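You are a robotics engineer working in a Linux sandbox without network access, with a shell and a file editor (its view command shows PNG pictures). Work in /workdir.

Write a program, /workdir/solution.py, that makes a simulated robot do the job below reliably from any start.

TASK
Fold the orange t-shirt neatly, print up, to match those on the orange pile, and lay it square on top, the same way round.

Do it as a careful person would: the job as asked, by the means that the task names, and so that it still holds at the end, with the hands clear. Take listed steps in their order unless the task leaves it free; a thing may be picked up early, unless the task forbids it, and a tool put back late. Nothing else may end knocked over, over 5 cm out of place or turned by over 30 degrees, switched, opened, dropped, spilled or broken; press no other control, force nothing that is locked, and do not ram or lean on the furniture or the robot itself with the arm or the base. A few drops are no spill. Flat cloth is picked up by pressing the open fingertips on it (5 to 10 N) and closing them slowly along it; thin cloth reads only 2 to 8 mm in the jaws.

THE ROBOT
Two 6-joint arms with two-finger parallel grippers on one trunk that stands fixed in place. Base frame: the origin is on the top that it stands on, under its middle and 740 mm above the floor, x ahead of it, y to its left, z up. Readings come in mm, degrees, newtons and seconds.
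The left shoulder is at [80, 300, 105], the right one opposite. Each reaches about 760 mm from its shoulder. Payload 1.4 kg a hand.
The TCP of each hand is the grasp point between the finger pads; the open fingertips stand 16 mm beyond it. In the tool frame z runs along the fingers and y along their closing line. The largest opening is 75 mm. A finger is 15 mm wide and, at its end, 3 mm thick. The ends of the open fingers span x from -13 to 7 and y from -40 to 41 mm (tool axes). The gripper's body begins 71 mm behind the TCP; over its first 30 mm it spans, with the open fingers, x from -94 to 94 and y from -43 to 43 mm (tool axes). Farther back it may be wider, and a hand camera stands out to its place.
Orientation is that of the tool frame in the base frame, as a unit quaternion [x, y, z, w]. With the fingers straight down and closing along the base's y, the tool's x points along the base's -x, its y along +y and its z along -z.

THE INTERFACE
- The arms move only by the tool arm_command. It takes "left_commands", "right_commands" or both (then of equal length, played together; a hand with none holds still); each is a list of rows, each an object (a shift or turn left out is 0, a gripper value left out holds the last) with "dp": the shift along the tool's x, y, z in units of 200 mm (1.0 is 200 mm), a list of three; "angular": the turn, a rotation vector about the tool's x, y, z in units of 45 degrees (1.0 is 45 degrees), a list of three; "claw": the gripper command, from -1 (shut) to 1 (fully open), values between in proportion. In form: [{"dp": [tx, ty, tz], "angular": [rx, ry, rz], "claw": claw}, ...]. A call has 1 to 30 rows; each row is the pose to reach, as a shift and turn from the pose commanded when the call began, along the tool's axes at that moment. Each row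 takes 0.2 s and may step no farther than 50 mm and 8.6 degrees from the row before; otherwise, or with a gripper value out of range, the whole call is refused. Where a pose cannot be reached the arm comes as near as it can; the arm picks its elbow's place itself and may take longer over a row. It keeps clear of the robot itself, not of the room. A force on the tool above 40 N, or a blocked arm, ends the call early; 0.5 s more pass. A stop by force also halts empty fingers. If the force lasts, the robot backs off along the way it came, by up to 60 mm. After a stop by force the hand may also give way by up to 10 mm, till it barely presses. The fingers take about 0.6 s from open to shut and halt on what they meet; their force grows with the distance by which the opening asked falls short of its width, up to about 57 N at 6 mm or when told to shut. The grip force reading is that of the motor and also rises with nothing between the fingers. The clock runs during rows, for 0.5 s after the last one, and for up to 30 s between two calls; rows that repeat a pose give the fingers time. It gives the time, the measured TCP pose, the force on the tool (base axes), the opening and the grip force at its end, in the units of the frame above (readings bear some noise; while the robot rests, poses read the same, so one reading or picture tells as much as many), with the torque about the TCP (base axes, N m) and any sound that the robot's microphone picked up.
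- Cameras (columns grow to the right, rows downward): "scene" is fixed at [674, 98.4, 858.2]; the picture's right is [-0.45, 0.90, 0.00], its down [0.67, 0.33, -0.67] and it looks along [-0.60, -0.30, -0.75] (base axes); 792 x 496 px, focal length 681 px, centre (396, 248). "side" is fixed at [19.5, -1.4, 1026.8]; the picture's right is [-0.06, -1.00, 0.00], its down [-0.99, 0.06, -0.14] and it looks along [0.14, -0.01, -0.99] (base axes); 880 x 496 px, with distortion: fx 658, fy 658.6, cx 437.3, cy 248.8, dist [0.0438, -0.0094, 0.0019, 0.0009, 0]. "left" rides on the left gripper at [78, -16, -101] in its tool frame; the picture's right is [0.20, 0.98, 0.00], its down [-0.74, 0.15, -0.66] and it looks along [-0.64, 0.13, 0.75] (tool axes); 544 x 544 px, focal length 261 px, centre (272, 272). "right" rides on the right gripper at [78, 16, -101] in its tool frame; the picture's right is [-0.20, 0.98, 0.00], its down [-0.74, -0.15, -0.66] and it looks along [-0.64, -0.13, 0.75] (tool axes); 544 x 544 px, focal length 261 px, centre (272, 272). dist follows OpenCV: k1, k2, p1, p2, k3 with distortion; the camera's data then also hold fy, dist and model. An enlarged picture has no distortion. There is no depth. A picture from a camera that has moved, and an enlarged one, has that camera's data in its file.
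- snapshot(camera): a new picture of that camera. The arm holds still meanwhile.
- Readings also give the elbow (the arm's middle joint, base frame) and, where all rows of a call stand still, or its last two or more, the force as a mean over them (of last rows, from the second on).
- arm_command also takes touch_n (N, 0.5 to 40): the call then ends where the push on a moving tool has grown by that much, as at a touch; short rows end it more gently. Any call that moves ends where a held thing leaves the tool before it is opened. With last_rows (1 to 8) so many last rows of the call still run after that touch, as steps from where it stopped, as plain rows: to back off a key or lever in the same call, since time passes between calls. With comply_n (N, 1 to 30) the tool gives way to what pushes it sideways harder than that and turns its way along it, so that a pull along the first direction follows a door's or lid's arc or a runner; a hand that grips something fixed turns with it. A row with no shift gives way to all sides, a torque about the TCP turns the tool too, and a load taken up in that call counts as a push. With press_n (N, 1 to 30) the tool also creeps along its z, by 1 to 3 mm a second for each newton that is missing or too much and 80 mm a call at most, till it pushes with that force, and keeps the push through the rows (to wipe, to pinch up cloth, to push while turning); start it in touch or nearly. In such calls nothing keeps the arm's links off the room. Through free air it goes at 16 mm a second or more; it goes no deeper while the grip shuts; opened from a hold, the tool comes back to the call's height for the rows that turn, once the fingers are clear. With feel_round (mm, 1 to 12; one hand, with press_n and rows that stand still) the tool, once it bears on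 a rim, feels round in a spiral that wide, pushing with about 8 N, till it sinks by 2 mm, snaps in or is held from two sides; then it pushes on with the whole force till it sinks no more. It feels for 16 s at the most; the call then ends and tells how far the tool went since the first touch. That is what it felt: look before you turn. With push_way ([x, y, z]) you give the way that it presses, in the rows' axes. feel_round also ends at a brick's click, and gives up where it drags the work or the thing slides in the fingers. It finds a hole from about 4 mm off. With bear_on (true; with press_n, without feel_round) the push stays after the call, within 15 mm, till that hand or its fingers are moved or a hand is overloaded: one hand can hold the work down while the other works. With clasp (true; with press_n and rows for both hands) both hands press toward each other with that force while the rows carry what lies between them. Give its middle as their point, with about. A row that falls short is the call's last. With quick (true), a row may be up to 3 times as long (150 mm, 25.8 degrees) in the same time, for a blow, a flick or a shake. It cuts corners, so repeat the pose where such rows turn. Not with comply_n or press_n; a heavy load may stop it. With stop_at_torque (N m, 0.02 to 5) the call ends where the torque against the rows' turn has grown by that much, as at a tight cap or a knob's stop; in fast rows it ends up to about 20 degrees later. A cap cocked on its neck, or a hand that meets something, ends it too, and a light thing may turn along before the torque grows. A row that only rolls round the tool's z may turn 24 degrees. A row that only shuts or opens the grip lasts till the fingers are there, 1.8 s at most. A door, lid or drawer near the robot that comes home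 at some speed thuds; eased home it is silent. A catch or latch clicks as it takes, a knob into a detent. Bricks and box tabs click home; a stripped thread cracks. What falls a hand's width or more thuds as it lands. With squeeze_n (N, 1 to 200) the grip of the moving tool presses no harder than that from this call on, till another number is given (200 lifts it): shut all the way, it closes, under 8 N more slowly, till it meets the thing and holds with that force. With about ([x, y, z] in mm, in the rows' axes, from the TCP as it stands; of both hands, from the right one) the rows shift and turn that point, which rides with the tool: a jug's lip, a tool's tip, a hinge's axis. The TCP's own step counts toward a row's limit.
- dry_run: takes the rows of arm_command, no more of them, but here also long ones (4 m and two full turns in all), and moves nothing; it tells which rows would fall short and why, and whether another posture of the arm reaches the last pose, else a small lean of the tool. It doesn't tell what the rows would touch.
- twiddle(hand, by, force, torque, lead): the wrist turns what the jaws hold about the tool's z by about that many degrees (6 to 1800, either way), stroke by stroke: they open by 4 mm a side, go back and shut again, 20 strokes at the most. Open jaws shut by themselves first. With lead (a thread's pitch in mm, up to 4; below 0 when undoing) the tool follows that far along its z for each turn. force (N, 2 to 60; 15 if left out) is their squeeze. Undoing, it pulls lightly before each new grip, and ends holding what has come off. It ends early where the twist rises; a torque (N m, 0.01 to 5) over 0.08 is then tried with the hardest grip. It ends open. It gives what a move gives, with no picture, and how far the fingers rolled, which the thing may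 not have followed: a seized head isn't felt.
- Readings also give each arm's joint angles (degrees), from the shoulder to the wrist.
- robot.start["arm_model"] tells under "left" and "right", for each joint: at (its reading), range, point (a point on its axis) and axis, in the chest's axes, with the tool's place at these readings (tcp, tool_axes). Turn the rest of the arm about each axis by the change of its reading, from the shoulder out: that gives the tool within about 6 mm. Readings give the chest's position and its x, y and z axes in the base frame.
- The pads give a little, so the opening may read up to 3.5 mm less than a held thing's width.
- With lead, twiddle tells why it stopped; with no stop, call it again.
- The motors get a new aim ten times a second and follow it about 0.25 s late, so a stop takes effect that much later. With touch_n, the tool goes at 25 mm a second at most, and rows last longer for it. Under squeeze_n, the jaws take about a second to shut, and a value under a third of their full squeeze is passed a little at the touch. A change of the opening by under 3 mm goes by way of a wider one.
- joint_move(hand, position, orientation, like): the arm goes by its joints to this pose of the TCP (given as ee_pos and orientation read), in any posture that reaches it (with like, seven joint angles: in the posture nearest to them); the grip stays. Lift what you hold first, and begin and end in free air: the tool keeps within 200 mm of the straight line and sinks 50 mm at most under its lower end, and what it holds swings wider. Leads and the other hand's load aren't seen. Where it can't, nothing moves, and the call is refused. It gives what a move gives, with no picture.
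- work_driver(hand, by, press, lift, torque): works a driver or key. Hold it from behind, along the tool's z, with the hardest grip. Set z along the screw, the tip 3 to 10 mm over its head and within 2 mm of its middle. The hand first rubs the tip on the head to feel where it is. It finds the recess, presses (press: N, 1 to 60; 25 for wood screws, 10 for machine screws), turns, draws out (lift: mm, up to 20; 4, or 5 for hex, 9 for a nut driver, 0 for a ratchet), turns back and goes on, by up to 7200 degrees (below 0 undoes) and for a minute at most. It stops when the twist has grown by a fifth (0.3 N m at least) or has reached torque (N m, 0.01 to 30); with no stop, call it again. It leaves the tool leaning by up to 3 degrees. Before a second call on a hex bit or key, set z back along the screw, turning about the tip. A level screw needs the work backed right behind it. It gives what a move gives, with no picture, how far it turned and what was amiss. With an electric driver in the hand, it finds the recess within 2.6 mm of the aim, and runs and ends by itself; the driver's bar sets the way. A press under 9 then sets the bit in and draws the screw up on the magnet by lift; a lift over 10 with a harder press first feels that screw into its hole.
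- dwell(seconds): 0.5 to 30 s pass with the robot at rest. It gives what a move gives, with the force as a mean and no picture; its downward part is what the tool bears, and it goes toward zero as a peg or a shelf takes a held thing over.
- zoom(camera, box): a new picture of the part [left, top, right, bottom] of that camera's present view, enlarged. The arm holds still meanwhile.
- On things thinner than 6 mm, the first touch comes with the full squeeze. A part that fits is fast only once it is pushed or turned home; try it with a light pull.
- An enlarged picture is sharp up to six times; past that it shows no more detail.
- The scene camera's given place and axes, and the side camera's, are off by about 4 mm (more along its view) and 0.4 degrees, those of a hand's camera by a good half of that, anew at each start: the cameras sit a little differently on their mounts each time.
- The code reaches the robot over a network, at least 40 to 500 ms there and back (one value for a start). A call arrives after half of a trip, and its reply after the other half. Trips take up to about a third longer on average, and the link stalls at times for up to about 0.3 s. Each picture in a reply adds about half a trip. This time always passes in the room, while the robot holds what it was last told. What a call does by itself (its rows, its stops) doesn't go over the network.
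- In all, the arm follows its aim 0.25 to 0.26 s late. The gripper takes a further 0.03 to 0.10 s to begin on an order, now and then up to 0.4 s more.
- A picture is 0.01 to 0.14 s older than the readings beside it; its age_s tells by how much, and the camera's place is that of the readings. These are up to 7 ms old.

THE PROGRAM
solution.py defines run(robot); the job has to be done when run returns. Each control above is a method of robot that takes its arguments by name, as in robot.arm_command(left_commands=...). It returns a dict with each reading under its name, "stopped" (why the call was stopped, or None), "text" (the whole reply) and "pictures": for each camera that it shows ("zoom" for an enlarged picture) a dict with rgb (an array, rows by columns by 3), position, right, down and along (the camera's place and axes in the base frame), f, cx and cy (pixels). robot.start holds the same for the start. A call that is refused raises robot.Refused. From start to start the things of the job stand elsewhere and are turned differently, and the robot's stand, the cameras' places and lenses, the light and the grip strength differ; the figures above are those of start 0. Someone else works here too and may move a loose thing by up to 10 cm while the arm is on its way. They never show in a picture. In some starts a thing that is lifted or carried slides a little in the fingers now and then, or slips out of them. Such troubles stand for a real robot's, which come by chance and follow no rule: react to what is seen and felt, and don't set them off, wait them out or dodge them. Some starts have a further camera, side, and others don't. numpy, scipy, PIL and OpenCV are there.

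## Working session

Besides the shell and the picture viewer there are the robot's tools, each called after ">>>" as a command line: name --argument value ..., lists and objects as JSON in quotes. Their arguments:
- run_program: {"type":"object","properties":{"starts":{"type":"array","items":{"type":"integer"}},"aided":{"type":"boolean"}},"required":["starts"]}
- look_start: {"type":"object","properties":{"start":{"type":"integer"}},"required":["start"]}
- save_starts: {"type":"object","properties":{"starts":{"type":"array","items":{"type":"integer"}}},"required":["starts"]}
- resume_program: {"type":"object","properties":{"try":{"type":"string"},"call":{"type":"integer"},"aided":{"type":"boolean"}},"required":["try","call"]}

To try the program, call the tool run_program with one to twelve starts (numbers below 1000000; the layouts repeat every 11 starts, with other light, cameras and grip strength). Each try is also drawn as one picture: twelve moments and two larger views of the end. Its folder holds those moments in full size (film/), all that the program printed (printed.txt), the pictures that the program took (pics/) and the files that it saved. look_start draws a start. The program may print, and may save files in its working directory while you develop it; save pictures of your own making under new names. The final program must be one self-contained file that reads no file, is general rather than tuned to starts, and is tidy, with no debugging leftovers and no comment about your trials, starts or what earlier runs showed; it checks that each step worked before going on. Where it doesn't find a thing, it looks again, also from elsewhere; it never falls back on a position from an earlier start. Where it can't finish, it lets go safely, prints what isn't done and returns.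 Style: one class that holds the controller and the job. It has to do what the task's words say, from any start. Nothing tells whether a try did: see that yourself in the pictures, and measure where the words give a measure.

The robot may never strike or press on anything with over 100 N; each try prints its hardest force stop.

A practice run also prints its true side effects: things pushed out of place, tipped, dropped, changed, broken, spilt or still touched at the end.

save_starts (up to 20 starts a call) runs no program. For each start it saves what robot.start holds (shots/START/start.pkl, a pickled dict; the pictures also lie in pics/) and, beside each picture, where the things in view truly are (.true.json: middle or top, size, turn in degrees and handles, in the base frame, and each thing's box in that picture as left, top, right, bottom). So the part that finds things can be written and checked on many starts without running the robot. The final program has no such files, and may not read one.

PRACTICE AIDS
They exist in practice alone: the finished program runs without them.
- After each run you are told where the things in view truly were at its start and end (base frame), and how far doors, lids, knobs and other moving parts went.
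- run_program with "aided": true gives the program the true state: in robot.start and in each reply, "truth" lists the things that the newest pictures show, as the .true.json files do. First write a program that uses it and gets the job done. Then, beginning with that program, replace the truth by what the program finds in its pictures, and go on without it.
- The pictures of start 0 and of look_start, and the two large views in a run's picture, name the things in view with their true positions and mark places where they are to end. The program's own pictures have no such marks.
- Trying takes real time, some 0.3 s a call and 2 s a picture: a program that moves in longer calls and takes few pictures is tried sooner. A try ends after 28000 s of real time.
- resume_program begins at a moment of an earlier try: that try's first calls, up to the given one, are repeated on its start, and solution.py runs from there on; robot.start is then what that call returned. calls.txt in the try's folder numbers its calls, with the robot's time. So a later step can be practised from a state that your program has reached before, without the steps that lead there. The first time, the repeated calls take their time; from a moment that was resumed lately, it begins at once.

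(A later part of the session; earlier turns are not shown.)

```bash
cd /workdir && sed -n 1,320p src/d_job.py
```

```text
    # ------------------------------------------------------- spreading the shirt

    def pinch_tip(self, view, tip, hands=HANDS):
        """Pinch a tip with the hand that suits it best; gives that hand, or None after a miss."""
        grip = self.grip_at(view, tip)
        return next(iter(self.pinch_any(*({hand: grip} for hand in hands)) or [None]))

    def draw_out(self, hand):
        """Let the shirt hang from one hand, then trail it across the table."""
        def to(x, y, z):
            at = [x, SIDE[hand] * y, z]
            return {hand: {'at': at, 'yaw': self.outward(hand, at), 'lean': 0}}

        self.move(to(290, 50, 350), to(290, -30, 600))
        self.move(to(290, -30, 490), to(290, -30, 610), to(290, -30, 490), to(290, -30, 600), quick=True)
        self.move(to(270, -170, 540), to(310, 290, 60))

    def take_ends(self, view, tip):
        """Take the shirt by a tip and by the end that then hangs lowest; false where that fails."""
        hand = self.pinch_tip(view, tip)
        for again in (True, True, False):
            if not hand:
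                return False
            self.draw_out(hand)
            for _ in range(2):
                view = self.look()
                distance = np.linalg.norm(view['points'] - self.pose(hand)[0][:2], axis=1)
                other = self.pinch_tip(view, view['points'][np.argmax(distance)], [OTHER[hand]])
                if other:
                    break
            if other and distance.max() > (400 if again else 250):
                return True
            self.release([hand])
            hand = other
        self.release()
        return False

    def hang_up(self, height, creased=False):
        """Raise the held edge level in front of the robot, pull it taut and shake the shirt out; gives its length.

        For a crease the hands turn along with it; else they face ahead.
        """
        left, right = (self.aim[hand][:2] for hand in HANDS)
        span, turn = np.linalg.norm(left - right), wrap(heading(left - right) - 90)
        legs = []
        for share, z in ((.1, 200), (.4, height - 100), (.7, height), (1, height)):
            middle = (1 - share) * (left + right) / 2 + share * np.array([385, 0])
            legs.append({})
            for hand in HANDS:
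                at = np.r_[middle + SIDE[hand] * span / 2 * towards(90 + (1 - share) * turn), z]
                at[0] = np.clip(at[0], 150 + .35 * z, self.wall - 70)
                yaw = self.aim[hand][3] - (share * turn if creased else min(1.5 * share, 1) * self.aim[hand][3])
                legs[-1][hand] = {'at': at, 'yaw': self.rolled(hand, at, yaw), 'lean': 0}
        self.move(*legs)
        if not all(map(self.holds, HANDS)):
            raise RuntimeError('the shirt slipped from a hand')
        while span < 620:
            span += 40
            self.move({hand: {'at': [385, SIDE[hand] * span / 2, height]} for hand in HANDS})
            reached = self.pose('left')[0][1] - self.pose('right')[0][1]
            if span - reached > 20:
                break
        self.move(*({hand: {'at': [x, SIDE[hand] * (reached + 8) / 2, height]} for hand in HANDS}
                    for x in (310, 420, 310, 385)), quick=True)
        return reached + 8

    def lay_across(self):
        """Hang the shirt up from both hands and lay it down towards the robot; true where a short edge is held.

        From a short edge it is laid at a slant, which brings a shoulder within reach of the other side's hand.
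        """
        span = self.hang_up(540)
        short = span < 375
        hang, far = (460, min(self.edge - 5, self.wall - 80, 500)) if short else (370, min(self.limit, 500))
        near, slant = (115 if far > 460 else 100) + np.clip(span - 350, 0, 200) * .55, -9 * self.hem_side * short
        slack = max(hang - 50 - far + near, 0)
        middle = (far + near) / 2 if short else near
        path = [(far, hang + 60), (far, hang), (middle, max(hang - far + middle, 50)),
                (middle, max(hang - far + middle - slack, 50)), (near, 50)]
        self.move(*({hand: {'at': np.r_[[near, 0] + (x - near) * towards(slant)
                                        + SIDE[hand] * span / 2 * towards(90 + slant), z]} for hand in HANDS}
                    for x, z in path))
        return short

    def better_grip(self, view):
        """With the shirt laid down in both hands, take one step towards holding both hem corners.

        A hem that lies free is taken at once; a free hem corner pairs with the one that is held;
        holding both sleeves frees the hem. False where no such grip was got.
        """
        ends = {hand: self.pose(hand)[0][:2] for hand in HANDS}
        hem = self.find_hem(view)
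        if hem:
            self.release(rest=False)
            return self.pinch_hem(view, hem)
        sleeve, corner = self.find_sleeve(view), self.find_corner(view, ends)
        tip = sleeve[0] if sleeve else view['points'][np.argmax(view['points'][:, 0])]
        hand = min(HANDS, key=lambda h: np.linalg.norm(ends[h] - (sleeve[1] if sleeve else tip)))
        if sleeve and np.linalg.norm(ends[hand] - tip) > 310:
            hand = OTHER[hand]
        elif corner and not (sleeve and np.linalg.norm(corner[0] - tip) < 60):
            tip, hand = corner[0], OTHER[corner[1]]
        elif tip[0] < ends[hand][0] + 90:
            return False
        self.release([hand], rest=False)
        return bool(self.pinch_tip(view, tip, [hand]))

    def pinch_hem(self, view, corners):
        corners = sorted(corners, key=lambda corner: -corner[1])
        return bool(self.pinch_any({hand: self.grip_at(view, corner) for hand, corner in zip(HANDS, corners)}))

    def fold_line(self, view, lie):
        """Points on the cloth along the fold line of one side, from the shoulder to the hem."""
        down = np.arange(-40, 560, 2.)
        line = self.on_table(lie, np.c_[np.full(len(down), STRIP_WIDTH / 2 - 7), down])
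        line = line[self.sample(view['mask'], line, 0) > 0]
        if len(line) < 100:
            raise RuntimeError('the shirt does not lie where it was seen')
        return line

    def lay_sideways(self, span, path, slant=0, shift=0):
        """Move the held side of the shirt through (x, z, extra height of the collar's end) points, and let go."""
        legs = []
        for x, z, extra in path:
            legs.append({'step': 30})
            for hand in HANDS:
                at = np.r_[[340, shift] + (x - 340) * towards(slant) + SIDE[hand] * span / 2 * towards(90 + slant),
                           z + extra * (SIDE[hand] != self.hem_side)]
                at[0] = min(at[0], self.wall - 48)
                legs[-1][hand] = {'at': at, 'yaw': self.rolled(hand, at, self.aim[hand][3] + slant)}
        self.move(*legs)
        self.release()

    def turn_sideways(self, view, lie):
        """With the hem in both hands, trade one corner for the other side's shoulder and lay the shirt sideways."""
        hand = HANDS[self.hem_side > 0]
        line = self.fold_line(view, lie)[8:]
        line = line[line[:, 0] <= self.limit]
        self.release([hand], rest=False)
        shoulder = next((spot for spot in line[:40:5] if self.pinch_poses(hand, spot, lie[2], play=15)), line[40])
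        if not self.pinch_any({hand: (shoulder, lie[2])}, play=15, least=TWO_LAYERS):
            return False
        self.lay_sideways(self.hang_up(450), SIDEWAYS, 5 * self.hem_side)
        return True

    def open_out(self, view, attempt):
        """Work round the shirt till it lies flat from its hem, then lay it sideways; false where that fails."""
        hem, sleeve = self.find_hem(view), self.find_sleeve(view)
        outermost = view['points'][np.argmax(view['points'] @ towards(70 * np.sin(2.4 * attempt)))]
        if self.pinch_hem(view, hem) if hem else self.take_ends(view, sleeve[0] if sleeve and attempt else outermost):
            for _ in range(7):
                short = self.lay_across()
                view = self.look()
                lie, slack, body, sleeves = self.fit_pattern(view, 180 - 9 * self.hem_side, True)
                if short and body < 32 and sleeves < 72 and slack < 160:
                    if self.turn_sideways(view, lie):
                        return True
                    break
                if not self.better_grip(view):
                    break
            self.release()
        return False

    # ----------------------------------------------------------------- folding

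    def hang_by_fold_line(self, view, lie, exactly=False):
        """Pinch both ends of the far side's fold line and lift the shirt, so that this side drops behind it."""
        hem_hand = HANDS[self.hem_side < 0]
        line = self.fold_line(view, lie)
        if not self.pinch_any({OTHER[hem_hand]: (line[8], lie[2]), hem_hand: (line[-12], lie[2] + 180)},
                              play=10, least=TWO_LAYERS, view=exactly and view):
            raise RuntimeError('the side could not be pinched')
        return self.hang_up(450, creased=True)

    def turn_over(self, view, lie):
        """Lay the shirt on its other face."""
        self.lay_sideways(self.hang_by_fold_line(view, lie), SIDEWAYS)

    def fold_sides(self, view, lie):
        """From print up: lay one side on the table and the body back over it, with the other side hanging under.

        The strip is laid turned towards the pile and off its side, which leaves room for the hands and for the pile.
        """
        far = min(self.edge - 25, self.wall - 95, 445)
        path = np.array([(-97, 430, 0), (-97, 373, 0), (-240, 196, 32), (-135, 148, 40), (-60, 102, 40), (-12, 54, 18),
                         (0, 26, 0)]) + [far, 0, 0]
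        self.lay_sideways(self.hang_by_fold_line(view, lie, exactly=True), path, 12 * self.pile_side, -40 * self.pile_side)

    def measure_strip(self, view):
        """The folded strip: its lie and length, its near and far edges slice by slice, and where the print lies on it."""
        lie = np.array([0., 0, 90 * self.hem_side + 12 * self.pile_side])
        for _ in range(2):
            across, down = self.in_pattern(lie, view['points']).T
            top, bottom = np.percentile(down, [.2, 99])
            if bottom - top < 330:
                raise RuntimeError('the sides did not fold under')
            levels = np.arange(top + 55, bottom - 15, 10)
            edges = np.array([[side(across[np.abs(down - level) < 3]) for side in (np.min, np.max)] for level in levels])
            slope, middle = np.polyfit(levels - top, edges.mean(1), 1)
            lie[:2] = self.on_table(lie, [middle, top])
            lie[2] -= self.hem_side * np.degrees(np.arctan(slope))
        flask = self.find_flask(view)
        return {'lie': lie, 'length': bottom - top + 4, 'edges': edges - edges.mean(),
                'flask': np.full(2, np.inf) if flask is None else self.in_pattern(lie, flask)}

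    @staticmethod
    def neat(strip):
        """Whether the strip will give a neat shirt. Its hem end counts less, since that settles as it hangs."""
        upper, widths = strip['edges'][:22], np.ptp(strip['edges'], axis=1)
        return (strip['length'] > HEM[1] - 30 and abs(strip['flask'][0]) < 15 and widths.max() < STRIP_WIDTH + 50
                and np.abs(widths[:22] - STRIP_WIDTH).max() < 22 and ((upper - np.median(upper, 0)) * [-1, 1]).max() < 12)

    def make_strip(self):
        """Get the shirt flat and both its sides folded under it; gives the strip, or None."""
        turns = None
        for attempt in range(14):
            view = self.look()
            lie, slack, body, sleeves = self.fit_pattern(view, 90 * self.hem_side, False)
            flask = self.find_flask(view)
            off = self.in_pattern(lie, flask)[0] if flask is not None else 0
            flat = body < 20 and abs(slack) < 25 and sleeves < 45
            if turns is None and flat:
                turns = 0
            if turns is None or turns > 4 or body > 45 or slack > 130 or abs(off) > 50:
                turns = 0 if self.attempt(self.open_out, view, attempt) else None
                continue
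            lie[:2] = self.on_table(lie, [.8 * off, 0])
            turns += 1
            if view['print'].sum() < 120 or not flat:
                self.attempt(self.turn_over, view, lie)
            elif strip := self.attempt(self.fold_strip, view, lie):
                return strip
        return None

    def fold_strip(self, view, lie):
        """Fold the sides under and give the strip; one that is not neat is opened again."""
        self.fold_sides(view, lie)
        view = self.look(10)
        strip = self.measure_strip(view)
        if self.neat(strip):
            return strip
        far = np.median(strip['edges'][:, 1])
        self.turn_over(view, np.r_[self.on_table(strip['lie'], [far - 9 - STRIP_WIDTH / 2, 0]), strip['lie'][2]])
        return None

    # --------------------------------------------------------------- the pile

    @property
    def near_hand(self):
        return HANDS[self.pile_side < 0]

    @staticmethod
    def on_packet(pose, point):
        """A point (towards the collar, to the left of that) of a folded shirt at pose (x, y, heading of the collar)."""
        return pose[:2] + point[0] * towards(pose[2]) + point[1] * towards(pose[2] + 90)

    @staticmethod
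    def in_packet(pose, points):
        return (points - pose[:2]) @ towards(pose[2] + np.array([0, 90])).T

    def beyond(self, pose, points):
        """How far points lie outside a folded shirt at that pose."""
        return (np.abs(self.in_packet(pose, points)) - [FOLDED_LENGTH / 2, FOLDED_WIDTH / 2]).max(-1)

    def viewpoint(self, hand, centre, radius):
        """A goal from which the hand's camera sees a disc past the fingers, as nearly from above as may be."""
        picture = self.robot.start['pictures'][hand]
        at, axes = (np.array(self.robot.start[hand + '_ee_pos']),
                    Rotation.from_quat(self.robot.start[hand + '_orientation']).as_matrix())
        mount = axes.T @ (picture['position'] - at)
        optics = axes.T @ np.array([picture[axis] for axis in ('right', 'down', 'along')]).T
        swing, reach, z, roll, tip, nod = (grid.ravel() for grid in np.meshgrid(
            self.outward(hand, centre) + np.arange(-45, 46, 15), np.arange(170, 421, 50), np.arange(220, 381, 40),
            np.arange(-100, 101, 25), np.arange(5, 56, 10), (0, -15, -30)))
        at = np.c_[BASE[hand][:2] + reach[:, None] * towards(swing), z]
        yaw = swing + roll
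        lean = tip[:, None] * towards(swing) + nod[:, None] * towards(yaw)
        axes = tool_axes(yaw, lean)
        rim = np.c_[centre + radius * towards(np.arange(0, 360, 30)), np.full(12, 45)]
        eye = at + axes @ mount
        ray = (rim - eye[:, None]) @ (axes @ optics)
        column, row = (ray[..., k] / np.maximum(ray[..., 2], 1) * picture['f'] for k in (0, 1))
        outside = np.maximum.reduce([np.abs(column) - picture['cx'] + 15, -row - picture['cy'] + 15, row + 25]).max(1)
        cost = 5 * np.maximum(outside, 0) + np.linalg.norm(eye[:, :2] - centre, axis=1) + .3 * z
        k = np.argmin(np.where(self.free(hand, at, axes), cost, np.inf))
        return {'at': at[k], 'yaw': yaw[k], 'lean': lean[k], 'jaw': 75}

    def overlook(self, hand, near, top, radius=185):
        """The folded shirt near a place, from above: its pose and its points as (towards the collar, left); or None."""
        self.swing(hand, self.viewpoint(hand, near, radius))
        picture = self.snapshot(hand)
        flask, collar, points = self.read_print(picture, near, top)
        if collar is None:
            return None
        pose, eye = np.r_[self.on_packet(np.r_[flask, collar], -FLASK), collar], np.asarray(picture['position'])
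        return pose, self.in_packet(pose, points + (points - eye[:2]) * 14 / (eye[2] - top))  # The outline lies lower.

    def find_pile(self):
        """Look for the pile on both sides of the robot; it settles which way round the shirt is folded."""
        shown = sum(self.top_view(self.snapshot(camera), PILE_TOP)[0] * np.sign(MAP_Y) * (np.abs(np.abs(MAP_Y) - 550) < 130)
                    for camera in self.cameras).sum()
        for x, hand in product((170, 330, 60), sorted(HANDS, key=lambda hand: -SIDE[hand] * shown)):
            found = self.overlook(hand, np.array([x, 530 * SIDE[hand]]), PILE_TOP, 230)
            self.swing(hand, self.resting(hand))
            if found and SIDE[hand] * found[0][1] > 300:
                self.pile, self.pile_side = found[0], SIDE[hand]
                self.hem_side = SIDE[hand] if abs(wrap(self.pile[2])) < 90 else -SIDE[hand]
                return True
        return False

    def locate_top(self, top):
        """The pile's uppermost shirt, as overlook gives it. Its print is also read from close by, where tilt does not tell."""
        hand, near, found = self.near_hand, self.pile[:2], None
        for radius, aside in ((185, 0), (215, 0), (250, 60), (250, -60)):
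            found = self.overlook(hand, near + [aside, 0], top, radius) or found
            if found and np.linalg.norm(found[0][:2] - near) < 45:
                break
            near = found[0][:2] if found else near
        if not found:
            raise RuntimeError('the print on the pile does not show')
```

```bash
cd /workdir && sed -n 321,620p src/d_job.py
```

```text
        flask = self.on_packet(found[0], FLASK)
        yaw = self.outward(hand, flask)
        self.swing(hand, {'at': np.r_[flask + 30 * towards(yaw), top + 60], 'yaw': yaw, 'lean': 0, 'jaw': 75})
        close = self.read_print(self.snapshot(hand), flask, top)[0]
        if close is not None and np.linalg.norm(close - flask) < 55:
            found[0][:2] += close - flask
        return found

    def locate_pile(self):
        """Update the pile's pose; gives the points of all that is orange there."""
        seen, points = self.locate_top(self.top)
        collar = self.pile[2] + wrap(seen[2] - self.offset[2] - self.pile[2])
        self.pile = np.r_[self.on_packet(np.r_[seen[:2], collar], -self.offset), collar]
        return self.on_packet(seen, points.T[..., None])

    def stroke(self, pose, shift):
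        """How the near hand slides the pile by a shift, its fingers square to a side and in line with the middle.

        Gives (cost, first goal, last place), with the fingertips at the height of the table.
        """
        hand, way, distance = self.near_hand, heading(shift), np.linalg.norm(shift)
        skew = wrap(way - pose[2], 90)
        half = (FOLDED_LENGTH if abs(wrap(way - pose[2], 180)) < 45 else FOLDED_WIDTH) / 2
        tips = pose[:2] + (np.linspace(-35, distance, 5) - (half + 8) / np.cos(np.radians(skew)))[:, None] * towards(way)
        foot = BASE[hand][:2] + np.array(list(product((-35, 35), np.arange(-100, 101, 25))))
        room = self.beyond(pose, foot - np.linspace(0, 1, 11)[:, None, None] * shift).min(1)
        room = room.min() + max(25 - room[0], 0)
        if room < 0 or cdist(tips, foot).min() < 70 or cdist(tips, BASE[hand][None, :2]).min() < 160:
            return np.inf, None, None
        tip, back = (grid.ravel() for grid in np.meshgrid(np.arange(-25, 6, 5.), (0, 180)))
        outward = self.outward(hand, tips[2])
        yaw, lean = outward + wrap(way - skew + back - outward), tip[:, None] * towards(way - skew)
        axes = np.repeat(tool_axes(yaw, lean), 5, 0)
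        at = np.tile(np.c_[tips, np.zeros(5)], (len(yaw), 1)) - 16 * axes[:, :, 2]
        cost = ((tip - 4) / np.where(back, 9, 4)) ** 2 + (skew / 18) ** 2 + np.exp(3 - room / 6)
        cost[~self.free(hand, at + 8 * UP, axes).reshape(-1, 5).all(1)] = np.inf
        k = np.argmin(cost)
        return cost[k], {'at': at[5 * k], 'yaw': yaw[k], 'lean': lean[k], 'jaw': 75}, at[5 * k + 4]

    def next_stroke(self, goal):
        """The shift that begins the best way of one or two strokes round the arm's foot to a pose; None where none helps."""
        start, offset = np.r_[self.pile[:2], goal[2]], goal[:2] - self.pile[:2]
        ways = towards(goal[2] + np.add.outer(np.arange(0, 360, 90), np.arange(-28, 29, 7)))
        routes = [[way * (way @ offset)] for way in ways.reshape(-1, 2) if way @ offset > 15]
        for side, turn in product(range(4), (1, 3)):
            for pair in map(np.array, product(ways[side], ways[(side + turn) % 4])):
                lengths = np.linalg.solve(pair.T, offset)
                if lengths.min() > 25:
                    routes.append(pair * lengths[:, None])
        best = (offset @ offset / 150, None)
        for shifts in routes:
            cost, pose = np.sum((offset - np.sum(shifts, 0)) ** 2) / 150, start
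            for shift in shifts:
                if cost < best[0]:
                    cost += 2.5 + self.stroke(pose, shift)[0]
                    pose = pose + np.r_[shift, 0]
            if cost < best[0]:
                best = cost, shifts[0]
        return best[1]

    def feel_table(self, hand, goal):
        """Lower the fingertips to a goal on the table; gives the height that they read there, or None on the pile."""
        above = goal['at'] + (self.top + 45) * UP
        self.swing(hand, {**goal, 'at': above})
        for height in sorted({self.top - 20, PILE_TOP - 20, 0}, reverse=True):
            self.move({hand: {'at': goal['at'] + height * UP}, 'step': 15})
            if self.lag(hand)[2] < -18:
                self.move({hand: {'at': above}})
                return None
        self.move({hand: {'by': -14 * UP}})
        return self.pose(hand)[0][2] - goal['at'][2]

    def push(self, begin, end):
        """Push the pile's lowest shirt along, with the open fingertips just clear of the table, where they would jam."""
        hand, way = self.near_hand, unit(end - begin['at'])
        for back in (0, 25):
            start = begin['at'] - back * way
            floor = self.feel_table(hand, {**begin, 'at': start})
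            if floor is not None:
                break
        else:
            raise RuntimeError('the fingers came down on the pile')
        height = floor + 13
        self.move({hand: {'at': start + height * UP}})
        with suppress(RuntimeError):  # A stroke that is stopped is made up for by the next one.
            for at in np.linspace(start, end + 8 * way, 2 + int(np.linalg.norm(end - start) / 45))[1:]:
                self.move({hand: {'at': at + height * UP}, 'step': 15})
                jammed = self.lag(hand) @ way > 28
                height = max(height + (3 if jammed else .5 * (floor + 7 + at[2] - self.pose(hand)[0][2])), floor + 9)
        self.move({hand: {'by': 5 * UP - 35 * way}}, {hand: {'by': (self.top + 35) * UP}})

    def slide_pile(self, goal):
        """Slide the pile as near to a pose as strokes bring it; gives its points as last seen."""
        points = self.locate_pile() if self.unsure else None
        for _ in range(6):
            shift = self.next_stroke(goal)
            if shift is None:
                break
            _, begin, end = self.stroke(np.r_[self.pile[:2], goal[2]], shift)
            left = shift * (.45 if np.linalg.norm(shift) > 215 else 0)  # A long way is checked midway.
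            self.unsure = True
            self.push(begin, end - np.r_[left, 0])
            self.pile = np.r_[self.pile[:2] + shift - left, goal[2]]
            points = self.locate_pile()
        self.unsure = False
        self.swing(self.near_hand, self.resting(self.near_hand))
        return points

    def fetch_pile(self, strip):
        """Slide the pile up to the strip, where both hands reach it."""
        self.locate_pile()
        if self.home is None:
            self.home = self.pile
        edges = strip['edges']
        cloth = self.on_table(strip['lie'], list(product(np.linspace(edges.min(), edges.max(), 9), np.linspace(0, HEM[1] + 5, 9))))
        x = 312 + .55 * max(-self.pile_side * wrap(self.home[2], 180), 0)
        places = [np.array([x, self.pile_side * y, self.home[2]]) for y in range(300, 421, 5)]
        self.slide_pile(next((place for place in places if self.beyond(place, cloth).min() > 30), places[-1]))

    def return_pile(self):
        """Slide the pile back to where it stood; true where it is there."""
        self.slide_pile(self.home)
        return np.linalg.norm(self.pile[:2] - self.home[:2]) < 35

    # ----------------------------------------------------------------- stacking

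    def stop(self, fold, z, grips, yaws):
        """The hands' (place, yaw) for holding the shirt with its fold's middle and its collar's heading at `fold`."""
        tips = {hand: np.r_[self.on_packet(fold, grips[hand]), z] for hand in HANDS}
        return {hand: (tip, self.rolled(hand, tip, yaws[hand] + fold[2])) for hand, tip in tips.items()}

    def lay_on_pile(self, begin, held, target, grips, again):
        """Lift the shirt by its fold and lay it on the pile, collar first; gives the hands' last goals.

        `begin` and `target` are the fold's middle and the collar's heading; `held` and `grips` the hands' places from there.
        """
        yaws = {hand: self.aim[hand][3] - begin[2] for hand in HANDS}
        target = np.r_[target[:2], begin[2] + wrap(target[2] - begin[2])]
        folds = [np.r_[self.on_packet(target, (back, 0)), target[2]] for back, _ in ARC]
        laying = [self.stop(fold, PILE_TOP + z, grips, yaws) for fold, (_, z) in zip(folds, ARC)]
        if again:
            lifting = laying[:0:-1]
        else:
            lifting = [self.stop(begin, z, held, yaws) for z in (100, 150, 200, 250)]
            lifting += [self.stop(begin + k * (folds[0] - begin), PILE_TOP + ARC[0][1] + 8,
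                                  {hand: held[hand] + k * (grips[hand] - held[hand]) for hand in HANDS}, yaws)
                        for k in np.arange(0, 1, .1)]
        legs = self.keep_apart(lifting + laying)
        self.move(*({**leg, 'step': 25} for leg in legs[:len(lifting) + 1]))
        self.stage('hang', self.pile)
        near, far, along = self.near_hand, OTHER[self.near_hand], np.r_[towards(target[2] + 90), 0]
        for leg in legs[len(lifting) + 1:] + legs[-1:]:
            lags = {hand: self.lag(hand) for hand in HANDS}
            lags[far] += (lags[near] - lags[far]) @ along * along  # Along the fold one hand leads, the other keeps it taut.
            self.move({**{hand: {**leg[hand], 'at': leg[hand]['at'] + .8 * lags[hand]} for hand in HANDS}, 'step': 25})
            if leg is legs[-5]:
                self.stage('lay4', self.pile)
            if not all(map(self.holds, HANDS)):
                raise RuntimeError('the shirt slipped from a hand')
        self.stage('lay1', self.pile)
        self.release(jaw=28)
        return legs[-1]

    def sight_pile(self):
        """For each fixed camera that shows the pile's print, how far that lies from where the near hand found it."""
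        expected, shifts = self.on_packet(self.pile, FLASK), []
        for camera in self.cameras:
            flask, collar, _ = self.read_print(self.snapshot(camera), expected, PILE_TOP)
            if collar is not None and np.linalg.norm(flask - expected) < 45 and abs(wrap(collar - self.pile[2])) < 8:
                shifts.append(flask - expected)
        return shifts

    def misfit(self, strip):
        """How the folded shirt lies on the pile: the shift and turn that it is off by, and its worst measure in mm."""
        seen, points = self.locate_top(PACKET_TOP)
        self.swing(self.near_hand, self.resting(self.near_hand))
        self.top, self.offset = PACKET_TOP, np.r_[self.in_packet(self.pile, seen[:2]), wrap(seen[2] - self.pile[2])]
        size = np.array([FOLDED_LENGTH, FOLDED_WIDTH]) / 2
        outline = np.percentile(self.in_packet(self.pile, self.on_packet(seen, points.T[..., None])), [.2, 99.8], axis=0)
        over = outline * [[-1], [1]] - size
        flask = self.in_packet(self.pile, self.on_packet(seen, FLASK))
        flask -= [size[0] - strip['flask'][1], self.hem_side * strip['flask'][0]]
        shift = (flask + over[1] - over[0]) / 2
        worst = max(over.max(), .8 * np.abs(flask).max(), 2 * abs(self.offset[2]), over.sum(0).max() - 8)
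        self.note('laid', self.offset, 'flask', flask, 'over', over, worst)
        return np.r_[shift, self.offset[2] / 2], worst

    def stack(self, strip):
        """Fold the strip in half onto the pile, and lay it again where it is off; true where it lies square."""
        self.fetch_pile(strip)
        view, shifts = self.look(10), self.sight_pile()
        strip = self.measure_strip(view)
        if not self.neat(strip):
            raise RuntimeError('the folded sides have come open')
        lie, edges, far = strip['lie'], strip['edges'][17:22].mean(0), OTHER[self.near_hand]
        begin = np.r_[self.on_table(lie, (edges.mean(), FOLDED_LENGTH + 2)), lie[2] + 180]
        grips = {hand: np.array([0, self.hem_side * way * max(np.ptp(edges) / 2 - 22, 82)])
                 for hand, way in ((far, -1), (self.near_hand, 1))}
        errors = self.pinch_any({hand: (self.on_packet(begin, grip), lie[2] + 90) for hand, grip in grips.items()},
                                play=13, least=FOUR_LAYERS, view=view)
        if not errors:
            raise RuntimeError('the middle could not be pinched')
        held = {hand: grip - self.in_packet(begin, begin[:2] + errors[hand]) for hand, grip in grips.items()}
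        shift = (shifts or self.sight_pile() or [0])[0] - errors[far]
        grips[far] = grips[far] + 12 * unit(grips[far]) + self.in_packet(self.pile, self.pile[:2] + shift)
        target = np.r_[self.on_packet(self.pile, (6 - FOLDED_LENGTH / 2, 0)), self.pile[2]]
        for count in range(3):
            goals = self.lay_on_pile(begin, held, target, grips, count > 0)
            off, worst = self.misfit(strip)
            if worst < self.RELAY or worst > 60 or count == 2:
                break
            self.pinch_fold(goals)
            begin = np.r_[target[:2], begin[2] + wrap(target[2] - begin[2])]
            target = np.r_[self.on_packet(target, -off), target[2] - off[2]]
        return worst < 24

    RELAY = 20

    def pinch_fold(self, goals):
        """Take the folded shirt on the pile again where the hands let go of it."""
        if not self.hover({hand: {**goal, 'at': goal['at'] + 55 * UP, 'jaw': JAW} for hand, goal in goals.items()}):
            raise RuntimeError('the hands cannot get back to the fold')
        self.pinch({hand: {'at': goal['at'] + np.r_[10 * towards(self.pile[2]), 0]} for hand, goal in goals.items()}, PILE_TOP)
        if not all(map(self.holds, HANDS)):
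            raise RuntimeError('the fold could not be pinched')

    def clear_pile(self):
        """Take the shirt off the pile, or from beside it, and set it down in the middle of the table."""
        view = self.look()
        away = self.beyond(self.pile, view['points'])
        if away.max() > 90:
            hand = self.pinch_tip(view, view['points'][np.argmax(away)])
        else:
            grips = ({self.near_hand: (self.pile[:2], self.pile[2] + turn)} for turn in (0, 90))
            hand = self.pinch_any(*grips, height=PILE_TOP + 10) and self.near_hand
        if not hand:
            return False
        for at in (np.r_[self.aim[hand][:2], 250], [290, 120 * self.pile_side, 560], [300, -60 * self.pile_side, 560],
                   [300, -60 * self.pile_side, 110]):
            self.move({hand: {'at': self.ahead(at), 'yaw': self.outward(hand, self.ahead(at)), 'lean': 0}})
        self.release([hand])
        self.top, self.offset, self.unsure = PILE_TOP, np.zeros(3), True
        return True

    # ------------------------------------------------------------------ the job

    def stage(self, *a):
        pass

    note = stage

    def attempt(self, step, *arguments):
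        """A step's result; where it goes wrong, the hands let go and return to rest, and the result is None."""
        try:
            return step(*arguments)
        except (RuntimeError, self.robot.Refused) as trouble:
            print('Trouble:', trouble)
            self.recover()
            return None

    def job(self):
        """Fold and stack the shirt, afresh where it does not come out right; gives what is left undone."""
        self.move({hand: self.resting(hand) for hand in HANDS})
        self.rest_joints = {hand: self.state[hand + '_joint angles'] for hand in HANDS}
        self.survey_table()
        if not any(self.attempt(self.find_pile) for _ in range(2)):
            return 'the pile was not found, so the shirt is not folded'
        for tries_left in range(self.TRIES - 1, -1, -1):
            strip = self.make_strip()
            if not strip:
                return 'the shirt could not be folded neatly and is not on the pile'
            square = self.attempt(self.stack, strip)
            if not square and tries_left:
                any(self.attempt(self.clear_pile) for _ in range(3))
            if self.home is not None and not any(self.attempt(self.return_pile) for _ in range(3)):
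                return 'the pile is not back in its place' + ('' if square else ', and the shirt is not square on it')
            if square:
                return None
        return 'the shirt does not lie square on the pile'

    TRIES = 4

    def run(self):
        try:
            undone = self.job()
        except (RuntimeError, self.robot.Refused) as trouble:
            undone = f'the work was broken off: {trouble}'
            with suppress(RuntimeError, self.robot.Refused):
                self.recover()
        print(f'Not done: {undone}.' if undone else 'The shirt lies folded on its pile.')


def run(robot):
    ShirtFolder(robot).run()
```

```bash
cd /workdir && cat src/z_dev.py && cat dev/mock.py && cat dev/ed.py
```

```text
import os, pickle, time, traceback
class Spy:
    def __init__(s,robot): s.r=robot; s.start=robot.start; s.Refused=robot.Refused; s.n=0; s.f=open('log.txt','w'); s.t0=time.time(); s.truth=None; s.pile=None; s.piles={}; s.clock=0; s.note(robot.start)
    def note(s,r):
        for t in r.get('truth') or []:
            if t['name']=='orange t-shirt': s.truth=t
            if t['name'].startswith('folded'): s.piles[t['centre'][2]>22]=t
            if t['name'].startswith('folded') and t['centre'][2]>22: s.pile=t
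    def say(s,*a): print(*[np.round(x,1).tolist() if isinstance(x,(np.ndarray,float,np.floating)) else x for x in a],file=s.f,flush=True)
    def __getattr__(s,name):
        def call(**k):
            r=getattr(s.r,name)(**k); s.n+=1; s.note(r); s.clock=r.get('clock') or s.clock
            odd=[l[:260] for l in r['text'].split('\n') if not l.startswith(('left_','right_','left joints','right joints','stops so','chest','clock','truth'))]
            if name=='arm_command':
                import sys; fr=sys._getframe(); names=[]
                while fr: names.append(fr.f_code.co_name); fr=fr.f_back
                hs=[h for h in HANDS if h+'_commands' in k]
                s.say('#%d'%s.n,'/'.join([n for n in names if n not in('call','move','wrapped')][:2][::-1]),len(k[hs[0]+'_commands']),'t=%.0f/%.0f'%(s.clock,time.time()-s.t0),*['%s%s F%s w%s'%(h[0],np.int_(r[h+'_ee_pos']).tolist(),np.int_(r[h+'_contact_force']).tolist(),r[h+'_grip_width']) for h in hs],odd or '')
            elif name not in('snapshot','zoom') and 'every row' not in r['text']: s.say('#%d'%s.n,name,odd)
            return r
        return call
class Dev(ShirtFolder):
    def px(s,p): return int((860-p[1])/2),int((680-p[0])/2)
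    def flush(s):
        if getattr(s,'im',None) is not None: cv2.imwrite(s.imname,s.im[20:330,230:630])
    def look(s,*a):
        import sys; v=super().look(*a); r=s.robot; who=sys._getframe(1).f_code.co_name
        s.im=np.ascontiguousarray(v['rgb'][...,::-1]); s.imname='v%03d_%s.png'%(r.n,who)
        if r.truth:
            for p,t in zip(r.truth['own_corners']+[r.truth['neck']],'HHSSN'): cv2.putText(s.im,t,(s.px(p)[0]-3,s.px(p)[1]+3),0,0.3,(255,255,255),1)
            r.say('   T',np.int_(r.truth['own_corners']).tolist(),np.int_(r.truth['neck']).tolist(),r.truth['lies_open'],r.truth['top_z'])
        r.say('   look',who,'area',v['mask'].sum()*4,'print',v['print'].sum())
        pickle.dump(dict(mask=np.packbits(v['mask']),seen=np.packbits(v['seen']),rgb=cv2.imencode('.jpg',v['rgb'],[1,97])[1],truth=r.truth,edge=s.edge,wall=s.wall),open(s.imname[:-3]+'pkl','wb'))
        s.flush(); return v
    def fit_pattern(s,v,down,whole):
        lie,k,b,sl=super().fit_pattern(v,down,whole); s.robot.say('   fit',down,lie,float(k),float(b),float(sl))
        if b<55:
            P=np.vstack([PATTERN[::-1]*[-1,1],PATTERN]); P=P-np.outer(P[:,1]>260,[0,k])
            cv2.polylines(s.im,[np.array([s.px(p) for p in s.on_table(lie,P)])],False,(0,255,0),1); cv2.putText(s.im,'%.0f %.0f %.0f'%(k,b,sl),(470,45+20*whole),0,.7,(0,255,255),1); s.flush()
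        return lie,k,b,sl
    def pinch_any(s,*c,**k):
        for g in c[0].values(): cv2.circle(s.im,s.px(g[0]),6,(255,255,0),2)
        s.flush(); o=super().pinch_any(*c,**k)
        if not o: s.robot.say('   NOPINCH',c)
        return o
    def hang_up(s,*a,**k):
        if s.robot.clock>s.t0+s.limit_t and a[0]>500 or s.robot.clock>s.t0+s.limit_t+150: raise TimeoutError
        o=super().hang_up(*a,**k); s.robot.say('   span',o)
        if a[0]<500: cv2.imwrite('z%03d_hang.jpg'%s.robot.n,s.snapshot('scene')['rgb'][...,::-1])
        return o
    limit_t=270
    def pinch(s,goals,*a):
        ok=super().pinch(goals,*a); s.robot.say('   PINCH',ok,*[(h,np.int_(g['at'][:2]).tolist(),int(g['yaw']),np.int_(g['lean']).tolist()) for h,g in goals.items()]); return ok
    def measure_strip(s,*a):
        o=super().measure_strip(*a); s.robot.say('   strip',o['lie'],o['length'],'flask',o['flask'],'w',np.ptp(o['edges'],axis=1).mean(),np.int_(o['edges'][::4].T).tolist()); return o
    def stage(s,name,pose):
        if name in('hang','lay4','lay1'): s.closeup(name,pose,210,50); s.robot.say('   T',s.robot.truth)
    def note(s,*a):
        s.closeup('laid',s.pile,190,50); s.robot.say('   NOTE',*a); s.robot.say('   T',s.robot.truth); s.robot.say('   slabs',s.slabs(),'believed',s.pile)
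    def slabs(s): return [np.int_(np.r_[t['centre'][:2],wrap(t['yaw']+90)]).tolist() for k,t in sorted(s.robot.piles.items())]
    def read_print(s,p,near,top):
        o=super().read_print(p,near,top); n=s.robot.n; cv2.imwrite('h%03d.jpg'%n,p['rgb'][...,::-1]); pickle.dump(dict(p=p,near=near,top=top,piles=s.robot.piles,truth=s.robot.truth,pose={h:s.pose(h) for h in HANDS}),open('h%03d.pkl'%n,'wb'))
        s.robot.say('   read',o[0],o[1],o[2] is not None and len(o[2])*4); return o
    def aim_error(s,hand,view,spot):
        snap=s.snapshot; p=snap(hand); s.snapshot=lambda c:p; o=super().aim_error(hand,view,spot); del s.snapshot; n=s.robot.n
        cv2.imwrite('a%03d.jpg'%n,p['rgb'][...,::-1]); pickle.dump(dict(p=p,mask=view['mask'],spot=spot,hand=hand,pose={h:s.pose(h) for h in HANDS}),open('a%03d.pkl'%n,'wb')); s.robot.say('   aim',hand,o); return o
    def return_pile(s):
        return True if s.SKIP else super().return_pile()
    SKIP=True
    def sight_pile(s):
        o=super().sight_pile(); s.robot.say('   sighted',np.array(o),'by hand',s.pile,'slabs',s.slabs()); return o
    def locate_pile(s,*a):
        o=super().locate_pile(*a); s.robot.say('   located',s.pile,'slabs',s.slabs()); return o
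    def push(s,b,e):
        w=unit((e-b['at'])[:2]); s.robot.say('   push',int(heading(w)),int(np.linalg.norm(e-b['at'])-35),'skew',int(wrap(heading(w)-s.pile[2],90)),'lean',int(round(np.linalg.norm(b['lean'])*np.sign(b['lean']@w))),'from',s.pile); super().push(b,e)
    def next_stroke(s,goal):
        s.robot.say('   route',goal); return super().next_stroke(goal)
    def feel_table(s,*a):
        o=super().feel_table(*a); s.robot.say('   floor',o); return o
    def fold_sides(s,*a):
        s.robot.say('   FOLD'); o=super().fold_sides(*a); s.closeup('strip',(340,0),260); s.folds+=1; return o
    folds=0
    def neat(s,t):
        o=super().neat(t); s.robot.say('   neat',o); return o or ((s.folds>0 or s.robot.clock>s.t0+s.limit_t) and t['length']>400 and np.ptp(t['edges'],axis=1).mean()<270)
    def attempt(s,step,*a):
        try: return step(*a)
        except (RuntimeError,s.robot.Refused) as e:
            s.robot.say('   TROUBLE',step.__name__,str(e)[:200]); print('Trouble %.0f:'%s.robot.clock,step.__name__,str(e)[:100]); s.recover()
    TRIES=1
    RELAY=5
    def closeup(s,name,c,half=200,z=10):
        for cam in s.cameras:
            p=s.robot.start['pictures'][cam]; P=np.array([[c[0]+i*half,c[1]+j*half,z] for i in(-1,1) for j in(-1,1)]); u,v,_=s.project(p,P); h,w=p['rgb'].shape[:2]
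            box=[int(max(u.min(),0)),int(max(v.min(),0)),int(min(u.max(),w)),int(min(v.max(),h))]
            if box[2]-box[0]>40 and box[3]-box[1]>40:
                q=s.robot.zoom(camera=cam,box=box)['pictures']['zoom']; nm='z%03d_%s_%s'%(s.robot.n,name,cam); cv2.imwrite(nm+'.jpg',q['rgb'][...,::-1],[1,97])
                pickle.dump(dict(p={k:v for k,v in q.items() if k!='rgb'},pose={h:s.pose(h) for h in HANDS},truth=s.robot.truth,piles=s.robot.piles,pile=s.pile),open(nm+'.pkl','wb'))
    def job(s):
        s.t0=s.robot.start['clock']; o=super().job(); s.closeup('end',s.pile,190,50); print('t',s.robot.clock); return o
    def find_pile(s):
        o=super().find_pile(); s.robot.say('edge',s.edge,s.wall,s.pile,s.pile_side,s.hem_side); return o
def run(robot):
    spy=Spy(robot)
    if 'left' not in (robot.start.get('pictures') or {}) or 'scene' not in robot.start['pictures']:
        spy.start=dict(robot.start); spy.start['pictures']={c:spy.snapshot(camera=c)['pictures'][c] for c in('side','scene','left','right')}
    try: Dev(spy).run()
    except TimeoutError: print('out of time')
    except Exception: print(traceback.format_exc()[-700:])
"""kinematic stand-in: checks reach and arm-to-arm gaps of every planned move"""
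import os,sys,pickle,numpy as np
exec(''.join(open('/workdir/src/'+f).read() for f in ('a_head.py','b_motion.py','c_vision.py','d_job.py')))
class R:
    Refused=KeyError
    def __init__(s,st): s.start=st; s.p={h:(np.array(st[h+'_ee_pos']),Rotation.from_quat(st[h+'_orientation']).as_matrix()) for h in HANDS}; s.t=0; s.span=500; s.verbose=True
    def dry_run(s,**k):
        n=len(next(iter(k.values()))); B={}
        for h in HANDS:
            p,A=s.p[h]; rows=k.get(h+'_commands',[dict(dp=[0,0,0],angular=[0,0,0])]*n)
            B[h]=solve_arm(h,np.array([p+A@np.array(r['dp'])*200 for r in rows]),np.array([A@Rotation.from_rotvec(np.radians(np.array(r['angular'])*45)).as_matrix() for r in rows]))[1]
        gap=min((cdist(l[:,:3],r[:,:3])-l[:,3:]-r[:,3]).min() for l,r in zip(B['left'],B['right']))
        if gap<15: print('   dry short',int(gap))
        return dict(text='ok' if gap>=15 else 'short')
    def joint_move(s,hand,position,orientation,like):
        print('   JOINT MOVE'); s.p[hand]=(np.array(position,float),Rotation.from_quat(orientation).as_matrix()); return s.out
    def arm_command(s,quick=False,**k):
        P={h:[s.p[h]] for h in HANDS}; n=len(next(iter(k.values())))
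        for h in HANDS:
            p,A=s.p[h]
            for i in range(n):
                r=k[h+'_commands'][i] if h+'_commands' in k else dict(dp=[0,0,0],angular=[0,0,0])
                q=(p+A@np.array(r['dp'])*200,A@Rotation.from_rotvec(np.radians(np.array(r['angular'])*45)).as_matrix())
                d=np.linalg.norm(q[0]-P[h][-1][0]); a=np.degrees(Rotation.from_matrix(q[1]@P[h][-1][1].T).magnitude())
                assert d<=50*(3 if quick else 1) and a<=8.6*(3 if quick else 1),(d,a)
                P[h].append(q)
            s.p[h]=P[h][-1]
        B={h:solve_arm(h,np.array([a for a,b in P[h]]),np.array([b for a,b in P[h]])) for h in HANDS}
        gap=[(cdist(l[:,:3],r[:,:3])-l[:,3:]-r[:,3]).min() for l,r in zip(B['left'][1],B['right'][1])]
        kk=np.argmin(gap); l,r=B['left'][1][kk],B['right'][1][kk]; D=cdist(l[:,:3],r[:,:3])-l[:,3:]-r[:,3]; ij=np.unravel_index(D.argmin(),D.shape); NM=['up']*5+['fore']*6+['wr0','motor','wr','wr2']+['rail']*2+['body']*2+['cam0','cam']+['fin']*2
        pair=(NM[ij[0]],np.int_(l[ij[0],:3]).tolist(),NM[ij[1]],np.int_(r[ij[1],:3]).tolist()) if min(gap)<25 else ''
        low=min((B[h][1][:,:-2,2]-B[h][1][:,:-2,3]).min() for h in HANDS)
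        s.t+=n*.2+.8; fr=sys._getframe(2).f_code.co_name
        tilt={h:int(np.degrees(np.arccos(np.clip(-s.p[h][1][2,2],-1,1)))) for h in HANDS}
        if s.verbose or min(gap)<25 or low<-15 or not all(B[h][0].all() for h in HANDS): print(' ',fr,n,'gap %.0f@%d low %.0f'%(min(gap),np.argmin(gap),low),'bad',[int((~B[h][0]).sum()) for h in HANDS],*[(np.int_(s.p[h][0]).tolist(),tilt[h]) for h in HANDS],pair)
        out=dict(stopped=None,text='')
        for h in HANDS: out.update({h+'_ee_pos':s.p[h][0],h+'_orientation':Rotation.from_matrix(s.p[h][1]).as_quat(),h+'_grip_width':3.6})
        d=out['left_ee_pos'][1]-out['right_ee_pos'][1]
        if fr=='hang_up' and d>s.span: out['left_ee_pos']=out['left_ee_pos']-[0,(d-s.span)/2,0]; out['right_ee_pos']=out['right_ee_pos']+[0,(d-s.span)/2,0]
        s.out=out; return out
def poly(P):
    m=np.zeros(MAP_X.shape,'u1'); cv2.fillPoly(m,[np.int32(np.c_[(860-P[:,1])/2,(680-P[:,0])/2].round())],1); mask=m>0
    b=max(cv2.findContours(m,cv2.RETR_EXTERNAL,cv2.CHAIN_APPROX_NONE)[0],key=len)[:,0]; b=np.c_[MAP_X[b[:,1],0],MAP_Y[0,b[:,0]]]
    return dict(mask=mask,seen=np.ones_like(mask),outline=resample(ndimage.gaussian_filter1d(b,1.2,axis=0,mode='wrap'),4),points=np.c_[MAP_X[mask],MAP_Y[mask]],print=np.zeros(3),outside=CELL*(ndimage.distance_transform_edt(~mask)-ndimage.distance_transform_edt(mask)))
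full=np.vstack([PATTERN[::-1]*[-1,1],PATTERN]); clip=lambda lo,hi,b=999:np.c_[np.clip(full[:,0],lo,hi),np.minimum(full[:,1],b)]
PILES=[(450,np.inf,(205,520,180)),(550,550,(106,-549,30)),(600,600,(123,-561,3)),(600,600,(192,-582,-13)),(497,np.inf,(271,509,182)),(600,600,(187,-554,31)),(600,600,(207,-536,16)),(600,600,(240,-520,-1)),(600,600,(176,-505,17)),(600,600,(111,-567,-20)),(600,600,(180,-536,30))]
def make(edge,wall,verbose,side=-1):
    r=R(pickle.load(open('/workdir/shots/0/start.pkl','rb'))); r.verbose=verbose; F=ShirtFolder(r); F.edge=edge; F.wall=wall; F.limit=min(edge-12,wall-56); F.hem_side=side; F.rest_joints=dict(left=0,right=0); 
    F.aim_error=lambda *a:np.zeros(2); F.move({h:F.resting(h) for h in HANDS}); return r,F
def front(edge,wall,verbose,along):
    r,F=make(edge,wall,verbose); F.pile_side=1 if wall>1e4 else -1; F.look=lambda *a:poly(F.on_table(np.array([340,250,-90.]),clip(-105,105))); side=F.hem_side
    def hold(a,b,span):
        r.span=span; assert F.pinch_any({'left':a,'right':b}); print('lay',F.lay_across())
    hold(([310,290],-90),([300,-150],90),520); F.release(rest=False); hold(([F.limit-10,150],-135),([F.limit-10,-150],135),340)
    lie=np.array([545,0,180.-9*side]); lie[:2]=np.array([115,0])-HEM[1]*towards(lie[2])*.97
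    v=poly(F.on_table(lie,full)); lie=F.fit_pattern(v,180-9*side,True); print(lie); r.span=414
    assert F.turn_sideways(v,lie[0])
    lie=np.array([305,-253*side,side*93.]); v=poly(F.on_table(lie,clip(-107,999))); print(lie,F.fit_pattern(v,90*side,False))
    F.turn_over(v,lie); F.fold_sides(v,lie)
def back(edge,wall,pile,verbose):
    r,F=make(edge,wall,verbose); side=F.hem_side; T=dict(pile=np.array(pile,float),err=np.array([14,-18,4.]),top=None)
    F.pile_side=int(np.sign(pile[1])); h=side*90.+12*F.pile_side; lie=np.r_[[min(edge-25,wall-95,445)-100,-40*F.pile_side-21*F.pile_side]-245*towards(h),h]; v=poly(F.on_table(lie,clip(-105,105)))
    F.find_flask=lambda v:F.on_table(lie,[4,195]); F.neat=lambda s:True; F.look=lambda *a:v; strip=F.measure_strip(v)
    F.snapshot=lambda c:dict(position=np.array([0,0,1e5])); F.top_view=lambda p,h:(MAP_Y*pile[1]>0,);  F.feel_table=lambda h,g:(ft(h,g),5)[1]
    def rp(p,near,top):
        P=T['pile'] if T['top'] is None else np.r_[F.on_packet(T['pile'],T['top']),T['pile'][2]+T['top'][2]]
        return F.on_packet(P,FLASK),P[2],F.on_packet(P,np.array(list(product((-122,0,122),(-107,107)))).T[...,None])
    F.read_print=rp
    pu=F.push; ft=ShirtFolder.feel_table.__get__(F); lp=F.lay_on_pile
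    def push(b,e):
        w=unit((e-b['at'])[:2]); d=np.linalg.norm(e-b['at'])-35; print('  push',int(heading(w)),int(d),'skew',int(wrap(heading(w)-F.pile[2],90)),'lean',int(round(np.linalg.norm(b['lean'])*np.sign(b['lean']@w))),'yaw',int(b['yaw']),'from',F.pile); pu(b,e); T['pile'][:2]+=d*w
    def lay(begin,held,target,grips,again):
        o=lp(begin,held,target,grips,again); P=np.r_[F.on_packet(target,(116,0)),target[2]]+T['err']; T['top']=np.r_[F.in_packet(T['pile'],P[:2]),P[2]-T['pile'][2]]; return o
    F.push=push; F.lay_on_pile=lay; F.note=print
    F.pile=np.array(pile,float); hand=F.near_hand
    print(F.find_pile(),F.hem_side); print('stack',F.stack(strip)); print('back',F.return_pile(),T['pile'],r.t)
if __name__=='__main__':
  import traceback
  np.set_printoptions(precision=1,suppress=True,legacy='1.25')
  if 'f' in sys.argv[1]:
   for i,a in enumerate([(600,600),(550,550),(450,np.inf),(497,np.inf)]):
    for al in (0,):
     print('==',a,al)
     try: front(*a,i==0 and al==0,al)
     except (RuntimeError,AssertionError) as e: print('ERR',traceback.format_exc()[-500:])
  if 'b' in sys.argv[1]:
   for i,a in enumerate(PILES):
     if os.environ.get('ONLY') and str(i) not in os.environ['ONLY'].split(): continue
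     print('==',i,a)
     try: back(*a,str(i) in sys.argv[2:])
     except (RuntimeError,AssertionError) as e: print('ERR',traceback.format_exc()[-400:])
def sub(f,a,b):
    f='/workdir/src/'+f; s=open(f).read(); assert s.count(a)==1,(f,a,s.count(a)); open(f,'w').write(s.replace(a,b))
def between(f,a,b,new):
    f='/workdir/src/'+f; s=open(f).read(); i=s.index(a); j=s.index(b,i) if b else len(s); open(f,'w').write(s[:i]+new+s[j:])
```

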